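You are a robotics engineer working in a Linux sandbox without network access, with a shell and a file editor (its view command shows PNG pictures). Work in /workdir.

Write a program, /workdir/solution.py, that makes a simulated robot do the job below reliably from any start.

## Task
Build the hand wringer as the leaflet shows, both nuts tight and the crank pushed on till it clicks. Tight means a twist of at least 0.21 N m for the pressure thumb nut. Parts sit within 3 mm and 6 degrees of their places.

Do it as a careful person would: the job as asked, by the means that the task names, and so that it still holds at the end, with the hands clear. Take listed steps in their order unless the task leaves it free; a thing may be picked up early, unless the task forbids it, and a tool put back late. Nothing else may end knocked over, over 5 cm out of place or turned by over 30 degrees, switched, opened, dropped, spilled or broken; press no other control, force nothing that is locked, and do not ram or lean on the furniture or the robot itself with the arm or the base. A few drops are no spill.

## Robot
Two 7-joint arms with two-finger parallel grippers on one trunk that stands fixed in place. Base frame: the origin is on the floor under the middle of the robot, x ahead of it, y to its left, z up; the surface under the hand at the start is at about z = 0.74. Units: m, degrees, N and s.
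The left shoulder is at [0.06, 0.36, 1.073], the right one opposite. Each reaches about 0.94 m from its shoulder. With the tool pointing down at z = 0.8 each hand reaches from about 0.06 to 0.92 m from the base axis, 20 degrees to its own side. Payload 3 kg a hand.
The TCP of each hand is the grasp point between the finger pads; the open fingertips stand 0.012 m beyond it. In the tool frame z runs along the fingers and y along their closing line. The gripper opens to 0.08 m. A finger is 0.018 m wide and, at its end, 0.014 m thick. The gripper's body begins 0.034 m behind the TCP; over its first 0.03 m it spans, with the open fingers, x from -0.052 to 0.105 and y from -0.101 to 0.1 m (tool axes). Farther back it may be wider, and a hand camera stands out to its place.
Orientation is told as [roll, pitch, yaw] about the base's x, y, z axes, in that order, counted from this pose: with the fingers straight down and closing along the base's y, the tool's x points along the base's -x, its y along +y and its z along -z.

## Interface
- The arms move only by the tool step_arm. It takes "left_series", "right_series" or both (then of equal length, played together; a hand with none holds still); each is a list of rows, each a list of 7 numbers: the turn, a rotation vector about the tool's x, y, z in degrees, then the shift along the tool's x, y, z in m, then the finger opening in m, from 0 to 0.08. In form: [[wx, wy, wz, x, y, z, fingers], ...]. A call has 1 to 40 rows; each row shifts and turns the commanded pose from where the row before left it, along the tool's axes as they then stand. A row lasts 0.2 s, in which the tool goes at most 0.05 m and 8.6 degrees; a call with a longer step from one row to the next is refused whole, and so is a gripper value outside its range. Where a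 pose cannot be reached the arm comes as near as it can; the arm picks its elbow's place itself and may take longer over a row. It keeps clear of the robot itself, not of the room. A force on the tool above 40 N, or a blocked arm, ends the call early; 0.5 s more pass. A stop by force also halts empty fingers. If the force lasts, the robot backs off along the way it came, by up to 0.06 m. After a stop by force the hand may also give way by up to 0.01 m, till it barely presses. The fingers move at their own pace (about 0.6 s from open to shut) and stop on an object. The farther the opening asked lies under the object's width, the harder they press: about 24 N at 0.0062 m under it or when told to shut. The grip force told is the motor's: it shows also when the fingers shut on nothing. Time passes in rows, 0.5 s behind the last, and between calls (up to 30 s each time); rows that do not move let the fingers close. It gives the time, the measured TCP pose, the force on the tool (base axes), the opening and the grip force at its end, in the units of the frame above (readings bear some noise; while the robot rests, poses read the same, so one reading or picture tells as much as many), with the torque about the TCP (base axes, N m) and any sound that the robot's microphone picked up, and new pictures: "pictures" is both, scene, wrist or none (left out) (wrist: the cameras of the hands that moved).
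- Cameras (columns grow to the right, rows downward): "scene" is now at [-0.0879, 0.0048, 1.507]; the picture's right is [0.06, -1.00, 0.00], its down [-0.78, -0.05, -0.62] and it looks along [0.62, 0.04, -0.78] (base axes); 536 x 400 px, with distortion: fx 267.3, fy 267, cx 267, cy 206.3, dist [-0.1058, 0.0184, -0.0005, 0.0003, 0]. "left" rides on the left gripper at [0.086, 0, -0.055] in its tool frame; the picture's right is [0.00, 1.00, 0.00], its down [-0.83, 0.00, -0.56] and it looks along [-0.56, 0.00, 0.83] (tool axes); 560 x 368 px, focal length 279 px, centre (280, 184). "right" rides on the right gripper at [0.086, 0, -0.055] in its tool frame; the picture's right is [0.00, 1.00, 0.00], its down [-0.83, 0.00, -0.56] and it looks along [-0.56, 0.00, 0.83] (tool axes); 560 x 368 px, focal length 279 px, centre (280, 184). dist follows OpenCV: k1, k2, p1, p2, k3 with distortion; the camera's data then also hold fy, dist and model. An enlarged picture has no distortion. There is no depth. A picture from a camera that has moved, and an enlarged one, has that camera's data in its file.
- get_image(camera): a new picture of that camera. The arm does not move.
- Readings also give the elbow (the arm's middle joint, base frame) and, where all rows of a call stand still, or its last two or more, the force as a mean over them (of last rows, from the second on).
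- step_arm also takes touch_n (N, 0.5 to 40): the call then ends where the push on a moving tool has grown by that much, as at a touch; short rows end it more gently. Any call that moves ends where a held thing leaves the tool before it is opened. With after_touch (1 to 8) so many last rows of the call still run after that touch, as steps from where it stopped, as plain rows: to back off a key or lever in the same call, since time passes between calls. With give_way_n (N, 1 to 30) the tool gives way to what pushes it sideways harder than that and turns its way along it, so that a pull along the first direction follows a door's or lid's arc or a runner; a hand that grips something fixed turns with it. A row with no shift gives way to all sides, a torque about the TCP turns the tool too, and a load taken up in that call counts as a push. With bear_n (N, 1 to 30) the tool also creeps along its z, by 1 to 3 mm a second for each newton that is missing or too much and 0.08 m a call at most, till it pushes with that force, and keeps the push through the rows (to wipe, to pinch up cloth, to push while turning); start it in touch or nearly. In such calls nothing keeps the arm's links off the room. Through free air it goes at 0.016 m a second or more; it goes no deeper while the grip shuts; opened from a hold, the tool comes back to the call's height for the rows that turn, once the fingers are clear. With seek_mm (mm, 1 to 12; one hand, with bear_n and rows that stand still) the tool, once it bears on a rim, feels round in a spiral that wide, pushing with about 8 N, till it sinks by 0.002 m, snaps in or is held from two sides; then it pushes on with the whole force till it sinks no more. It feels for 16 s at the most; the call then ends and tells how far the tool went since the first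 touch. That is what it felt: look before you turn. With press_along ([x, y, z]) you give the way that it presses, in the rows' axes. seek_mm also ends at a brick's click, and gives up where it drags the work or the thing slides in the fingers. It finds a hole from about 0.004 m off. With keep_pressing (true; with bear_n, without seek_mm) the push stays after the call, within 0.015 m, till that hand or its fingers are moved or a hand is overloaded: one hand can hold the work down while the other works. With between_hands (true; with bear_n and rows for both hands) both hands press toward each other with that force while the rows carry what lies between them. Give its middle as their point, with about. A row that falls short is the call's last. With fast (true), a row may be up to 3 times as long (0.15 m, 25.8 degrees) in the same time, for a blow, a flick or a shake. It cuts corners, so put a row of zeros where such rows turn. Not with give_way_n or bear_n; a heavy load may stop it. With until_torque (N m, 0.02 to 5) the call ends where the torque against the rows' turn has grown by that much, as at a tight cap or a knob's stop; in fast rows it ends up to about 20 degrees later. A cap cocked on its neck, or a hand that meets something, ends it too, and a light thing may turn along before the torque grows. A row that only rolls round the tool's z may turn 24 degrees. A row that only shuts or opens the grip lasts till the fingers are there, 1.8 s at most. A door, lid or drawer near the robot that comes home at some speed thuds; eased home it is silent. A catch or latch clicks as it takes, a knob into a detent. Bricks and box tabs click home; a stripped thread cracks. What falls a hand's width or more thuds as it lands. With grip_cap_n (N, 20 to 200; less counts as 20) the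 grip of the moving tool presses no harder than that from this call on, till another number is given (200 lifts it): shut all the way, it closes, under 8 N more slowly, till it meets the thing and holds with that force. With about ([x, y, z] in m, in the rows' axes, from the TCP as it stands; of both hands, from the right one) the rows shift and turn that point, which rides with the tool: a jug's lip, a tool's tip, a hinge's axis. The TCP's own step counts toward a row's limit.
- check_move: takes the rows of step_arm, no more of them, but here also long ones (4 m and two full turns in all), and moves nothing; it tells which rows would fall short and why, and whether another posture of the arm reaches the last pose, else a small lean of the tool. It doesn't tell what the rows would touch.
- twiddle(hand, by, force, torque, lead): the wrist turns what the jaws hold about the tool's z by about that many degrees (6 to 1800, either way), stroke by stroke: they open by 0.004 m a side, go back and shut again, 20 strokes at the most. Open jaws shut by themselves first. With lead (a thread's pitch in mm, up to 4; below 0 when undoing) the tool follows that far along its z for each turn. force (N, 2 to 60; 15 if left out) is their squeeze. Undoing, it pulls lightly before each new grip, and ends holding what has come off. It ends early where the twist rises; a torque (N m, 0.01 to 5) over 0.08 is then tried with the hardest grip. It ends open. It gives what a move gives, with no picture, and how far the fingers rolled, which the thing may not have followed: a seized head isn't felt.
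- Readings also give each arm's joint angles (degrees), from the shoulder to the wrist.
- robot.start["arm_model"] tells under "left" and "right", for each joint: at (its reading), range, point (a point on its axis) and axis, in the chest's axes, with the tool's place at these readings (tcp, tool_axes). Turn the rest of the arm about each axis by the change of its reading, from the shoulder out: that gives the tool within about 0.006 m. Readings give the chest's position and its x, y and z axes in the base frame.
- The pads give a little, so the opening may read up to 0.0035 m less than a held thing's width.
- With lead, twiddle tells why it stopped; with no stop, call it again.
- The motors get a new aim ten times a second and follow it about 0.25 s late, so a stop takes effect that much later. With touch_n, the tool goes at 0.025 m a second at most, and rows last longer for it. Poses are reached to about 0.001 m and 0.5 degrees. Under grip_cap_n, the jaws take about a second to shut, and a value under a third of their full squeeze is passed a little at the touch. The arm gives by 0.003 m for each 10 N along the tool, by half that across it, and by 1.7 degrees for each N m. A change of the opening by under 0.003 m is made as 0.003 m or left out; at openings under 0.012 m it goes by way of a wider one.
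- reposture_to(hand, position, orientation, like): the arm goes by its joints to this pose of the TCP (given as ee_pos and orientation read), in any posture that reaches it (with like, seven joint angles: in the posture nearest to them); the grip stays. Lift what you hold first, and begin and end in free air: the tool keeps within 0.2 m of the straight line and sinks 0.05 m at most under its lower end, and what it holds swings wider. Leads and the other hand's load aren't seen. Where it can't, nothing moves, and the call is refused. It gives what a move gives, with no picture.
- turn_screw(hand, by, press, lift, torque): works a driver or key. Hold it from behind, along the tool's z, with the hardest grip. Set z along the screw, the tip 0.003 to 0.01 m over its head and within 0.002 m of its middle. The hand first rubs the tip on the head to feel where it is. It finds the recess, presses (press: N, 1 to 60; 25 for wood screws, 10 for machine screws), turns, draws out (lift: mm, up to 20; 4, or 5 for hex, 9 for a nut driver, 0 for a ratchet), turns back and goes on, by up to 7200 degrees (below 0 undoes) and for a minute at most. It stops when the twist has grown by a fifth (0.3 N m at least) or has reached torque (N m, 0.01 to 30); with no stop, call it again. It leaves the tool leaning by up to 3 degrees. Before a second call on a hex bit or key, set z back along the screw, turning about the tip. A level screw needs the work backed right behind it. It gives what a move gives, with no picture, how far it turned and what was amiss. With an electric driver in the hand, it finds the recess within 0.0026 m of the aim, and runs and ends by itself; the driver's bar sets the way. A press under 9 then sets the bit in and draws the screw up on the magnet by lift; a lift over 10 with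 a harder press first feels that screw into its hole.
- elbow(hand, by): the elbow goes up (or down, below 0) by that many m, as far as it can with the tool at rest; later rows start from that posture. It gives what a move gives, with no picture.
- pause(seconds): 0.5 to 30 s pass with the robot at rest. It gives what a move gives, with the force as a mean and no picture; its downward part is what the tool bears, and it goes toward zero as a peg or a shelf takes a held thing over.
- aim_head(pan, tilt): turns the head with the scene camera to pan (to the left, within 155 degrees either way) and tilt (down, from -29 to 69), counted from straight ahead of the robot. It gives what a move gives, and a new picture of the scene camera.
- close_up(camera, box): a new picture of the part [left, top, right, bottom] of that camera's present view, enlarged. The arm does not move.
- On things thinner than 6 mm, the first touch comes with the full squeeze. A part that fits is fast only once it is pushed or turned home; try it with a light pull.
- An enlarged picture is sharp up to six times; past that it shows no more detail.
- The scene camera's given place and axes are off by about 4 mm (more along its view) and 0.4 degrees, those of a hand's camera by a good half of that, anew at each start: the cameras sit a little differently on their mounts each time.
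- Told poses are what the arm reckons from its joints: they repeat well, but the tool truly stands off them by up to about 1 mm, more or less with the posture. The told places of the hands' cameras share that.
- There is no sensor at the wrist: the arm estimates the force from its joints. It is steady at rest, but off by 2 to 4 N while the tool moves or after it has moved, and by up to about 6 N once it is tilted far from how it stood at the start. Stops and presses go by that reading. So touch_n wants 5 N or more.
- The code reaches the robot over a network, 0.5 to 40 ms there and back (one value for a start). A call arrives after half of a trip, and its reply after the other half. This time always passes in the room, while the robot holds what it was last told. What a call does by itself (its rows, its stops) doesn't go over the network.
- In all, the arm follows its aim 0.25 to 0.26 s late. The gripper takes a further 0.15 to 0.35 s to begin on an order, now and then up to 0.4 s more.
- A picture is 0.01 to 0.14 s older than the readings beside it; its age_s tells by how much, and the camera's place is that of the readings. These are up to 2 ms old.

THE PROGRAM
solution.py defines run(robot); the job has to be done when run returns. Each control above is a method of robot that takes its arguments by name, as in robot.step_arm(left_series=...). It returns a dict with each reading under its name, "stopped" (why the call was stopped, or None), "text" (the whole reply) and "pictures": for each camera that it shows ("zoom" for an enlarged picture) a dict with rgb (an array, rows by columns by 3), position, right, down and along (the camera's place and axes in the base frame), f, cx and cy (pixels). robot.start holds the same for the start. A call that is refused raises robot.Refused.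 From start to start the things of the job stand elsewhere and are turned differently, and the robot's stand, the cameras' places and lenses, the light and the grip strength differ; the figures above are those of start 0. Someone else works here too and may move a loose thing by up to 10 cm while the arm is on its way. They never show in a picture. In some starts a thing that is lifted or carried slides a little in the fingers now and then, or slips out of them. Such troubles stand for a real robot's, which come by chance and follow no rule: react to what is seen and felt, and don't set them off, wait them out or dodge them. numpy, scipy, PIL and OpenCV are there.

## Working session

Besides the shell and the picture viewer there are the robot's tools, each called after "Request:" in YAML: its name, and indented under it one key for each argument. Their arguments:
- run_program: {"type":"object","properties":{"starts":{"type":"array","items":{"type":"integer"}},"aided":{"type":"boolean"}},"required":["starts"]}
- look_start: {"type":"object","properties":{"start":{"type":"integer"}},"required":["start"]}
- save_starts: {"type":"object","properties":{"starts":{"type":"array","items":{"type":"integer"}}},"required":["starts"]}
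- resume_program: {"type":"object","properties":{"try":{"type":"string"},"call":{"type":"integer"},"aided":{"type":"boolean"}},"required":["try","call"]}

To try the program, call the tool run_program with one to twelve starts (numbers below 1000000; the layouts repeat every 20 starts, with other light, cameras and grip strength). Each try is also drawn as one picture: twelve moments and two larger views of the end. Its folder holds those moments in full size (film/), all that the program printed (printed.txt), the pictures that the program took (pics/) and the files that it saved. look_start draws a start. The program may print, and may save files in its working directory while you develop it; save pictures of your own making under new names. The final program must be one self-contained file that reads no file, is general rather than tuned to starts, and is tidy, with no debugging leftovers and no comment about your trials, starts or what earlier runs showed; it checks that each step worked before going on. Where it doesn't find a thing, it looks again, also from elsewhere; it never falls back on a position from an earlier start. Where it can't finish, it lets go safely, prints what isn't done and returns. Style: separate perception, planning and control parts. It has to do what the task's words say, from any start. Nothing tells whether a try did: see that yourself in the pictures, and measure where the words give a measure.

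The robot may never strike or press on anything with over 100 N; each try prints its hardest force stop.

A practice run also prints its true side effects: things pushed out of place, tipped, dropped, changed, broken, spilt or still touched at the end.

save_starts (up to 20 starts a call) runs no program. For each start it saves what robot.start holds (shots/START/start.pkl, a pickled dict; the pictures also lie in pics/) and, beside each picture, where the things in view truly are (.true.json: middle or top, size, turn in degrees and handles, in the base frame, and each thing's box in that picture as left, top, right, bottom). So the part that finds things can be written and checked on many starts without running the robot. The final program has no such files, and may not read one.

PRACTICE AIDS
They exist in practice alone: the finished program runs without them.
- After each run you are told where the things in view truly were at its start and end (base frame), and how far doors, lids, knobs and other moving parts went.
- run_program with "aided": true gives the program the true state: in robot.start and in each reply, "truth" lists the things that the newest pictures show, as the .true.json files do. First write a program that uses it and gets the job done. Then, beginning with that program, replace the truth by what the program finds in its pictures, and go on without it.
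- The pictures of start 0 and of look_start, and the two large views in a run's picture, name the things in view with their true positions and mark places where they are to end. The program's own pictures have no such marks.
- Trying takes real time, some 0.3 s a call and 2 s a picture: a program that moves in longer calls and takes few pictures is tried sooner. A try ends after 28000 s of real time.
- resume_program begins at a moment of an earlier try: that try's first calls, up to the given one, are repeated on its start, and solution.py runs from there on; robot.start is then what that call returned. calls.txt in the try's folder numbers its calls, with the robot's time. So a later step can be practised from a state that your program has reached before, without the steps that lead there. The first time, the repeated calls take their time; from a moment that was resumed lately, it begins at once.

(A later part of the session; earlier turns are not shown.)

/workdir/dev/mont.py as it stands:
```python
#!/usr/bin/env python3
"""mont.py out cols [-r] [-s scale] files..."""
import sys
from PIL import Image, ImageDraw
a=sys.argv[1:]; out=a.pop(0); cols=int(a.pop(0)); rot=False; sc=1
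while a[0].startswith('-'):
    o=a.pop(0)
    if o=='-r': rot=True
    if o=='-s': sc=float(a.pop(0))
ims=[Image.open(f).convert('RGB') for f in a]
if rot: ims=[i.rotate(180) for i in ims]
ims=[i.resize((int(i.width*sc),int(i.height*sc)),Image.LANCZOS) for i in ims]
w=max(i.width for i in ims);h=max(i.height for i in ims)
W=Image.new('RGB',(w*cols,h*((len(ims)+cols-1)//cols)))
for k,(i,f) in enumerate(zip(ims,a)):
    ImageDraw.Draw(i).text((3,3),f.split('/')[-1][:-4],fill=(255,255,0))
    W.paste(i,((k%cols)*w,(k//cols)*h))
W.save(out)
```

Request:
run_program:
  starts: [2,5,7,18]
  aided: true

```text
start 2: the program ran to its end; ended at 4 s after 18 calls; force stops 0; side effects: none; picture: runs/009_start2/film.png
truly, at the start (base frame, m): wringer bed middle [0.69, 0.041, 0.815], turned -6.0 degrees; lower bearing block middle [0.526, 0.276, 0.759], turned -23.0 degrees; middle bearing block middle [0.648, 0.293, 0.767], turned -90.0 degrees; top bearing block middle [0.669, 0.38, 0.758], turned 44.0 degrees; rubber buffer middle [0.596, 0.422, 0.755], turned -144.0 degrees; lower bearing block middle [0.821, -0.101, 0.759], turned 61.0 degrees; middle bearing block middle [0.648, -0.253, 0.767], turned -90.0 degrees; top bearing block middle [0.673, -0.316, 0.758], turned 12.0 degrees; rubber buffer middle [0.648, -0.365, 0.755], turned -90.0 degrees; drip tray middle [0.735, -0.234, 0.756], turned -90.0 degrees; cream drive roller middle [0.815, -0.29, 0.767], turned 0.0 degrees; red top roller middle [0.814, 0.33, 0.767], turned 0.0 degrees; top bar middle [0.735, 0.33, 0.755], turned -90.0 degrees; pressure thumb nut middle [0.54, 0.351, 0.749], turned -117.0 degrees; pressure thumb nut middle [0.624, -0.469, 0.747], turned 10.0 degrees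; crank middle [0.735, -0.375, 0.759], turned 67.0 degrees
truly, at the end (base frame, m): wringer bed middle [0.69, 0.041, 0.815], turned -6.0 degrees; lower bearing block middle [0.526, 0.276, 0.759], turned -23.0 degrees; middle bearing block middle [0.648, 0.293, 0.767], turned -90.0 degrees; top bearing block middle [0.669, 0.38, 0.758], turned 44.0 degrees; rubber buffer middle [0.596, 0.422, 0.755], turned -144.0 degrees; lower bearing block middle [0.821, -0.101, 0.759], turned 61.0 degrees; middle bearing block middle [0.648, -0.253, 0.767], turned -90.0 degrees; top bearing block middle [0.673, -0.316, 0.758], turned 12.0 degrees; rubber buffer middle [0.648, -0.365, 0.755], turned -90.0 degrees; drip tray middle [0.735, -0.234, 0.756], turned -90.0 degrees; cream drive roller middle [0.815, -0.29, 0.767], turned 0.0 degrees; red top roller middle [0.814, 0.33, 0.767], turned 0.0 degrees; top bar middle [0.735, 0.33, 0.755], turned -90.0 degrees; pressure thumb nut middle [0.54, 0.351, 0.749], turned -117.0 degrees; pressure thumb nut middle [0.624, -0.469, 0.747], turned 10.0 degrees; crank middle [0.735, -0.375, 0.759], turned 67.0 degrees
None
None
{'position': array([ 0.481 , -0.2019,  1.2195]), 'right': array([-5.0e-04,  1.0e+00,  4.2e-03]), 'down': array([ 0.8415, -0.0018,  0.5402]), 'along': array([ 0.5402,  0.0038, -0.8415]), 'f': 558.2, 'cx': 560.0, 'cy': 368.0, 'age_s': 0.041} {'position': array([ 0.481 , -0.2018,  1.2195]), 'right': array([-6.0e-04,  1.0e+00,  4.1e-03]), 'down': array([ 0.8414, -0.0017,  0.5403]), 'along': array([ 0.5403,  0.0039, -0.8414]), 'f': 558.2, 'cx': 0.0, 'cy': 0.0, 'age_s': 0.041} 10.468769311904907

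start 5: the program ran to its end; ended at 3 s after 18 calls; force stops 0; side effects: none; picture: runs/009_start5/film.png
truly, at the start (base frame, m): wringer bed middle [0.655, 0.16, 0.815], turned -167.0 degrees; lower bearing block middle [0.485, 0.333, 0.768], turned 90.0 degrees; middle bearing block middle [0.568, 0.414, 0.767], turned -87.0 degrees; top bearing block middle [0.566, 0.47, 0.758], turned -87.0 degrees; rubber buffer middle [0.568, 0.365, 0.755], turned -175.0 degrees; lower bearing block middle [0.555, -0.025, 0.749], turned 73.0 degrees; middle bearing block middle [0.551, -0.155, 0.767], turned -88.0 degrees; top bearing block middle [0.553, -0.211, 0.758], turned -88.0 degrees; rubber buffer middle [0.556, -0.267, 0.755], turned -88.0 degrees; drip tray middle [0.637, -0.132, 0.756], turned -88.0 degrees; cream drive roller middle [0.719, -0.185, 0.767], turned 2.0 degrees; red top roller middle [0.733, 0.458, 0.767], turned 3.0 degrees; top bar middle [0.654, 0.455, 0.755], turned -87.0 degrees; pressure thumb nut middle [0.467, 0.176, 0.747], turned 120.0 degrees; pressure thumb nut middle [0.494, 0.072, 0.747], turned -47.0 degrees; crank middle [0.643, -0.273, 0.759], turned 69.0 degrees
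truly, at the end (base frame, m): wringer bed middle [0.655, 0.16, 0.815], turned -167.0 degrees; lower bearing block middle [0.485, 0.333, 0.768], turned 90.0 degrees; middle bearing block middle [0.568, 0.414, 0.767], turned -87.0 degrees; top bearing block middle [0.566, 0.47, 0.758], turned -87.0 degrees; rubber buffer middle [0.568, 0.365, 0.755], turned -175.0 degrees; lower bearing block middle [0.555, -0.025, 0.749], turned 73.0 degrees; middle bearing block middle [0.551, -0.155, 0.767], turned -88.0 degrees; top bearing block middle [0.553, -0.211, 0.758], turned -88.0 degrees; rubber buffer middle [0.556, -0.267, 0.755], turned -88.0 degrees; drip tray middle [0.637, -0.132, 0.756], turned -88.0 degrees; cream drive roller middle [0.719, -0.185, 0.767], turned 2.0 degrees; red top roller middle [0.733, 0.458, 0.767], turned 3.0 degrees; top bar middle [0.654, 0.455, 0.755], turned -87.0 degrees; pressure thumb nut middle [0.467, 0.176, 0.747], turned 120.0 degrees; pressure thumb nut middle [0.494, 0.072, 0.747], turned -47.0 degrees; crank middle [0.643, -0.273, 0.759], turned 69.0 degrees
None
None
{'position': array([ 0.4805, -0.2002,  1.2202]), 'right': array([-3.e-04,  1.e+00, -8.e-03]), 'down': array([0.8439, 0.0045, 0.5365]), 'along': array([ 0.5365, -0.0066, -0.8439]), 'f': 558.2, 'cx': 560.0, 'cy': 368.0, 'age_s': 0.035} {'position': array([ 0.4803, -0.2001,  1.2202]), 'right': array([-2.e-04,  1.e+00, -8.e-03]), 'down': array([0.8437, 0.0044, 0.5368]), 'along': array([ 0.5368, -0.0066, -0.8437]), 'f': 558.2, 'cx': 0.0, 'cy': 0.0, 'age_s': 0.041} 9.872082471847534

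start 7: the program ran to its end; ended at 3 s after 18 calls; force stops 0; side effects: none; picture: runs/009_start7/film.png
truly, at the start (base frame, m): wringer bed middle [0.493, 0.019, 0.815], turned 101.0 degrees; lower bearing block middle [0.34, 0.46, 0.749], turned -163.0 degrees; middle bearing block middle [0.457, 0.329, 0.767], turned -94.0 degrees; top bearing block middle [0.479, 0.384, 0.758], turned -129.0 degrees; rubber buffer middle [0.382, 0.313, 0.755], turned 17.0 degrees; lower bearing block middle [0.389, -0.212, 0.768], turned -94.0 degrees; middle bearing block middle [0.448, -0.253, 0.767], turned -90.0 degrees; top bearing block middle [0.438, -0.33, 0.758], turned 95.0 degrees; rubber buffer middle [0.448, -0.365, 0.755], turned -90.0 degrees; drip tray middle [0.535, -0.234, 0.756], turned -90.0 degrees; cream drive roller middle [0.614, -0.29, 0.767], turned 0.0 degrees; red top roller middle [0.625, 0.356, 0.767], turned -4.0 degrees; top bar middle [0.546, 0.361, 0.755], turned -94.0 degrees; pressure thumb nut middle [0.368, -0.055, 0.747], turned -104.0 degrees; pressure thumb nut middle [0.427, -0.413, 0.756], turned 127.0 degrees; crank middle [0.534, -0.375, 0.759], turned 67.0 degrees
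truly, at the end (base frame, m): wringer bed middle [0.493, 0.019, 0.815], turned 101.0 degrees; lower bearing block middle [0.34, 0.46, 0.749], turned -163.0 degrees; middle bearing block middle [0.457, 0.329, 0.767], turned -94.0 degrees; top bearing block middle [0.479, 0.384, 0.758], turned -129.0 degrees; rubber buffer middle [0.382, 0.313, 0.755], turned 17.0 degrees; lower bearing block middle [0.389, -0.212, 0.768], turned -94.0 degrees; middle bearing block middle [0.448, -0.253, 0.767], turned -90.0 degrees; top bearing block middle [0.438, -0.33, 0.758], turned 95.0 degrees; rubber buffer middle [0.448, -0.365, 0.755], turned -90.0 degrees; drip tray middle [0.535, -0.234, 0.756], turned -90.0 degrees; cream drive roller middle [0.614, -0.29, 0.767], turned 0.0 degrees; red top roller middle [0.625, 0.356, 0.767], turned -4.0 degrees; top bar middle [0.546, 0.361, 0.755], turned -94.0 degrees; pressure thumb nut middle [0.368, -0.055, 0.747], turned -104.0 degrees; pressure thumb nut middle [0.427, -0.413, 0.756], turned 127.0 degrees; crank middle [0.534, -0.375, 0.759], turned 67.0 degrees
None
None
{'position': array([ 0.4796, -0.2018,  1.221 ]), 'right': array([0.0027, 1.    , 0.0042]), 'down': array([ 0.8426, -0.0046,  0.5384]), 'along': array([ 0.5384,  0.0021, -0.8426]), 'f': 558.2, 'cx': 560.0, 'cy': 368.0, 'age_s': 0.03} {'position': array([ 0.4797, -0.2018,  1.2207]), 'right': array([0.0028, 1.    , 0.0041]), 'down': array([ 0.8427, -0.0046,  0.5383]), 'along': array([ 0.5383,  0.002 , -0.8427]), 'f': 558.2, 'cx': 0.0, 'cy': 0.0, 'age_s': 0.026} 9.772456645965576

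start 18: the program ran to its end; ended at 3 s after 18 calls; force stops 0; side effects: none; picture: runs/009_start18/film.png
truly, at the start (base frame, m): wringer bed middle [0.626, 0.024, 0.815], turned 62.0 degrees; lower bearing block middle [0.533, 0.469, 0.766], turned 49.0 degrees; middle bearing block middle [0.589, 0.279, 0.767], turned -25.0 degrees; top bearing block middle [0.564, 0.353, 0.758], turned -79.0 degrees; rubber buffer middle [0.511, 0.25, 0.755], turned -52.0 degrees; lower bearing block middle [0.458, -0.238, 0.768], turned -10.0 degrees; middle bearing block middle [0.541, -0.252, 0.767], turned -93.0 degrees; top bearing block middle [0.555, -0.312, 0.758], turned -151.0 degrees; rubber buffer middle [0.556, -0.387, 0.755], turned 1.0 degrees; drip tray middle [0.629, -0.238, 0.756], turned -93.0 degrees; cream drive roller middle [0.705, -0.299, 0.767], turned -3.0 degrees; red top roller middle [0.731, 0.368, 0.767], turned 11.0 degrees; top bar middle [0.653, 0.352, 0.755], turned -79.0 degrees; pressure thumb nut middle [0.44, 0.076, 0.747], turned -150.0 degrees; pressure thumb nut middle [0.438, -0.15, 0.749], turned -5.0 degrees; crank middle [0.62, -0.379, 0.759], turned 63.0 degrees
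truly, at the end (base frame, m): wringer bed middle [0.626, 0.024, 0.815], turned 62.0 degrees; lower bearing block middle [0.533, 0.469, 0.766], turned 49.0 degrees; middle bearing block middle [0.589, 0.279, 0.767], turned -25.0 degrees; top bearing block middle [0.564, 0.353, 0.758], turned -79.0 degrees; rubber buffer middle [0.511, 0.25, 0.755], turned -52.0 degrees; lower bearing block middle [0.458, -0.238, 0.768], turned -10.0 degrees; middle bearing block middle [0.541, -0.252, 0.767], turned -93.0 degrees; top bearing block middle [0.555, -0.312, 0.758], turned -151.0 degrees; rubber buffer middle [0.556, -0.387, 0.755], turned 1.0 degrees; drip tray middle [0.629, -0.238, 0.756], turned -93.0 degrees; cream drive roller middle [0.705, -0.299, 0.767], turned -3.0 degrees; red top roller middle [0.731, 0.368, 0.767], turned 11.0 degrees; top bar middle [0.653, 0.352, 0.755], turned -79.0 degrees; pressure thumb nut middle [0.44, 0.076, 0.747], turned -150.0 degrees; pressure thumb nut middle [0.438, -0.15, 0.749], turned -5.0 degrees; crank middle [0.62, -0.379, 0.759], turned 63.0 degrees
None
None
{'position': array([ 0.4789, -0.2016,  1.2198]), 'right': array([7.0e-04, 1.0e+00, 2.2e-03]), 'down': array([ 0.8375, -0.0018,  0.5465]), 'along': array([ 0.5465,  0.0015, -0.8375]), 'f': 558.2, 'cx': 560.0, 'cy': 368.0, 'age_s': 0.025} {'position': array([ 0.479 , -0.2016,  1.2197]), 'right': array([7.0e-04, 1.0e+00, 2.2e-03]), 'down': array([ 0.8373, -0.0017,  0.5467]), 'along': array([ 0.5467,  0.0015, -0.8373]), 'f': 558.2, 'cx': 0.0, 'cy': 0.0, 'age_s': 0.032} 10.203040599822998
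```

```bash
cd /workdir; ls runs; R=$(ls -d runs/*_start2 | tail -1); dev/mont.py /tmp/a.png 2 -r -s 0.75 $R/sv_left0.png $R/sv_right0.png $R/sv_left1.png $R/sv_right1.png
```

```text
001_start0
003_start0
004_start0
005_start0
006_start0
007_start0
008_start0
009_start18
009_start2
009_start5
009_start7
```

View /tmp/a.png

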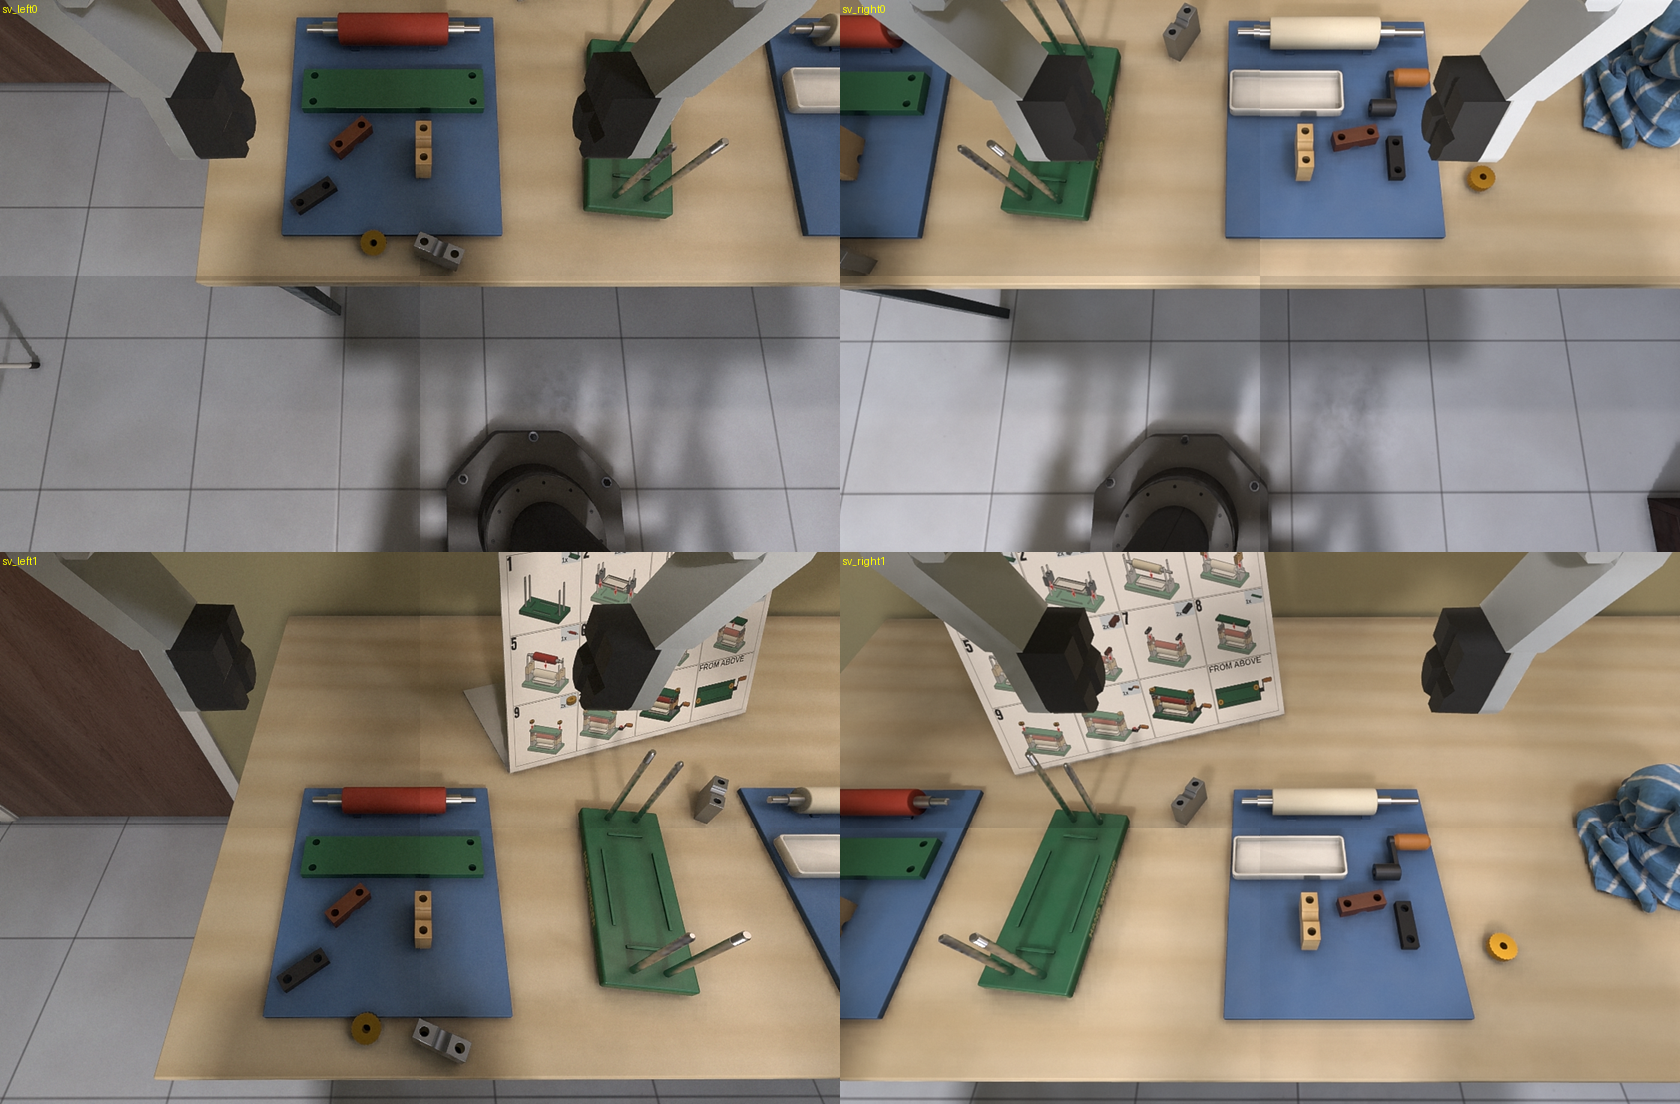

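```bash
cd /workdir
for d in runs/009*; do echo $d $(stat -c %y $d/sv_left0.pkl $d/sv_right1.pkl $d/pics/000_left.png| cut -c12-19); done
cat > /tmp/t.py <<'EOF'
import pickle,glob,json,numpy as np,cv2
def proj(p,P):
    d=np.asarray(P,float)-p['position']; z=d@p['along']
    return np.stack([p['cx']+p['f']*(d@p['right'])/z,p['cy']+p['f']*(d@p['down'])/z],-1)
pics=[]
for f in sorted(glob.glob('/workdir/runs/009*/sv*.pkl')):
    p=pickle.load(open(f,'rb')); pics.append((f[14:],p,p['truth']))
seen={}
for f,p,t in pics[:4]:
    for a in t:
        if a['name'].startswith('wringer ') and a['name']!='wringer bed': seen[a['name']]=a
print(*seen.values(),sep='\n')
for s in range(20):
    st=pickle.load(open(f'/workdir/shots/{s}/start.pkl','rb'))
    for h in('left','right'): pics.append((f'{s}{h}',st['pictures'][h],json.load(open(f'/workdir/shots/{s}/pics/000_{h}.true.json'))['things']))
out={}
woods=[]
for f,p,tr in pics:
    L=np.log(cv2.GaussianBlur(p['rgb'].astype(np.float32),(0,0),1)+4)
    F=np.dstack([L[...,0]-L[...,1],L[...,1]-L[...,2],L.mean(2)])
    m=(F[...,0]>.07)&(F[...,0]<.35)&(F[...,1]>.14)&(F[...,1]<.5)&(F[...,2]>4.5)
    w=np.median(F[m],0); woods.append(w)
    if 'start2/' in f or 'start7/' in f: print(f,w.round(3),m.mean().round(2))
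    for a in tr:
        c=np.array(a['centre']);y=np.radians(a['yaw']);n=a['name']
        ex=np.array([np.cos(y),np.sin(y),0]);ey=np.array([-np.sin(y),np.cos(y),0]);top=a['foot_top_z'][1]
        c[2]=top
        if 'block' in n or 'buffer' in n: P=[c+ey*d for d in(-.0098,.0098)]
        elif 'nut' in n: P=[c+ex*.0095,c-ex*.0095]
        elif 'board' in n: P=[c+[-.12,.0,0],c+[-.08,.09,0],c+[-.08,-.09,0]]
        elif n=='wringer bed': c[2]=.76;P=[c]
        elif n=='crank': P=[c+[.023,-.018,0]];n='handle'
        elif 'tray' in n: c[2]-=.013;P=[c]
        else: P=[c]
        for u,v in proj(p,P):
            if 0<=u<F.shape[1] and 0<=v<F.shape[0]*.7: out.setdefault(n,[]).append(F[int(v),int(u)]-w)
print('wood',np.percentile(woods,[0,10,50,90,100],axis=0).T.round(2))
for n,v in out.items():
    v=np.array(v);q=np.percentile(v,[8,50,92],axis=0).T.round(2); print(n[:20].ljust(20),len(v),*q)
EOF
python3 /tmp/t.py
```

```text
runs/009_start18 19:47:26 19:47:33 00:00:00
runs/009_start2 19:47:27 19:47:33 00:00:00
runs/009_start5 19:47:26 19:47:32 00:00:00
runs/009_start7 19:47:27 19:47:33 00:00:00

009_start2/sv_left0.pkl [0.141 0.234 4.951] 0.19
009_start2/sv_left1.pkl [0.142 0.244 4.936] 0.39
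009_start2/sv_right0.pkl [0.131 0.211 5.065] 0.25
009_start2/sv_right1.pkl [0.133 0.222 5.053] 0.55
009_start7/sv_left0.pkl [0.18  0.321 5.032] 0.39
009_start7/sv_left1.pkl [0.155 0.323 4.998] 0.56
009_start7/sv_right0.pkl [0.179 0.303 5.117] 0.58
009_start7/sv_right1.pkl [0.178 0.311 5.077] 0.76
wood [[0.09 0.13 0.16 0.2  0.25]
 [0.21 0.22 0.27 0.31 0.33]
 [4.67 4.86 5.   5.1  5.24]]
wringer bed          84 [-0.71 -0.6  -0.37] [0.02 0.11 0.15] [-0.99 -0.68 -0.33]
lower bearing block  167 [-0.12 -0.09 -0.07] [-0.22 -0.19 -0.15] [-0.99 -0.28  0.17]
middle bearing block 159 [0.04 0.07 0.12] [0.09 0.13 0.21] [-0.31 -0.03  0.09]
top bearing block    155 [0.21 0.36 0.44] [-0.06  0.08  0.19] [-1.07 -0.75 -0.5 ]
rubber buffer        157 [-0.09 -0.07 -0.04] [-0.21 -0.18 -0.14] [-1.55 -1.21 -1.11]
pressure thumb nut   181 [-0.16  0.18  0.22] [-0.09  0.94  1.2 ] [-1.47 -0.77  0.47]
red top roller       37 [0.75 0.81 0.82] [0.04 0.08 0.11] [-1.02 -0.72 -0.64]
top bar              39 [-0.74 -0.68 -0.56] [0.09 0.12 0.14] [-1.01 -0.81 -0.76]
drip tray            58 [-0.13 -0.09 -0.07] [-0.19 -0.18 -0.15] [0.23 0.33 0.43]
cream drive roller   44 [-0.12 -0.09 -0.04] [-0.13 -0.1  -0.08] [0.25 0.29 0.4 ]
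handle               40 [0.27 0.3  0.32] [0.24 0.33 0.48] [-0.46 -0.37 -0.27]
```

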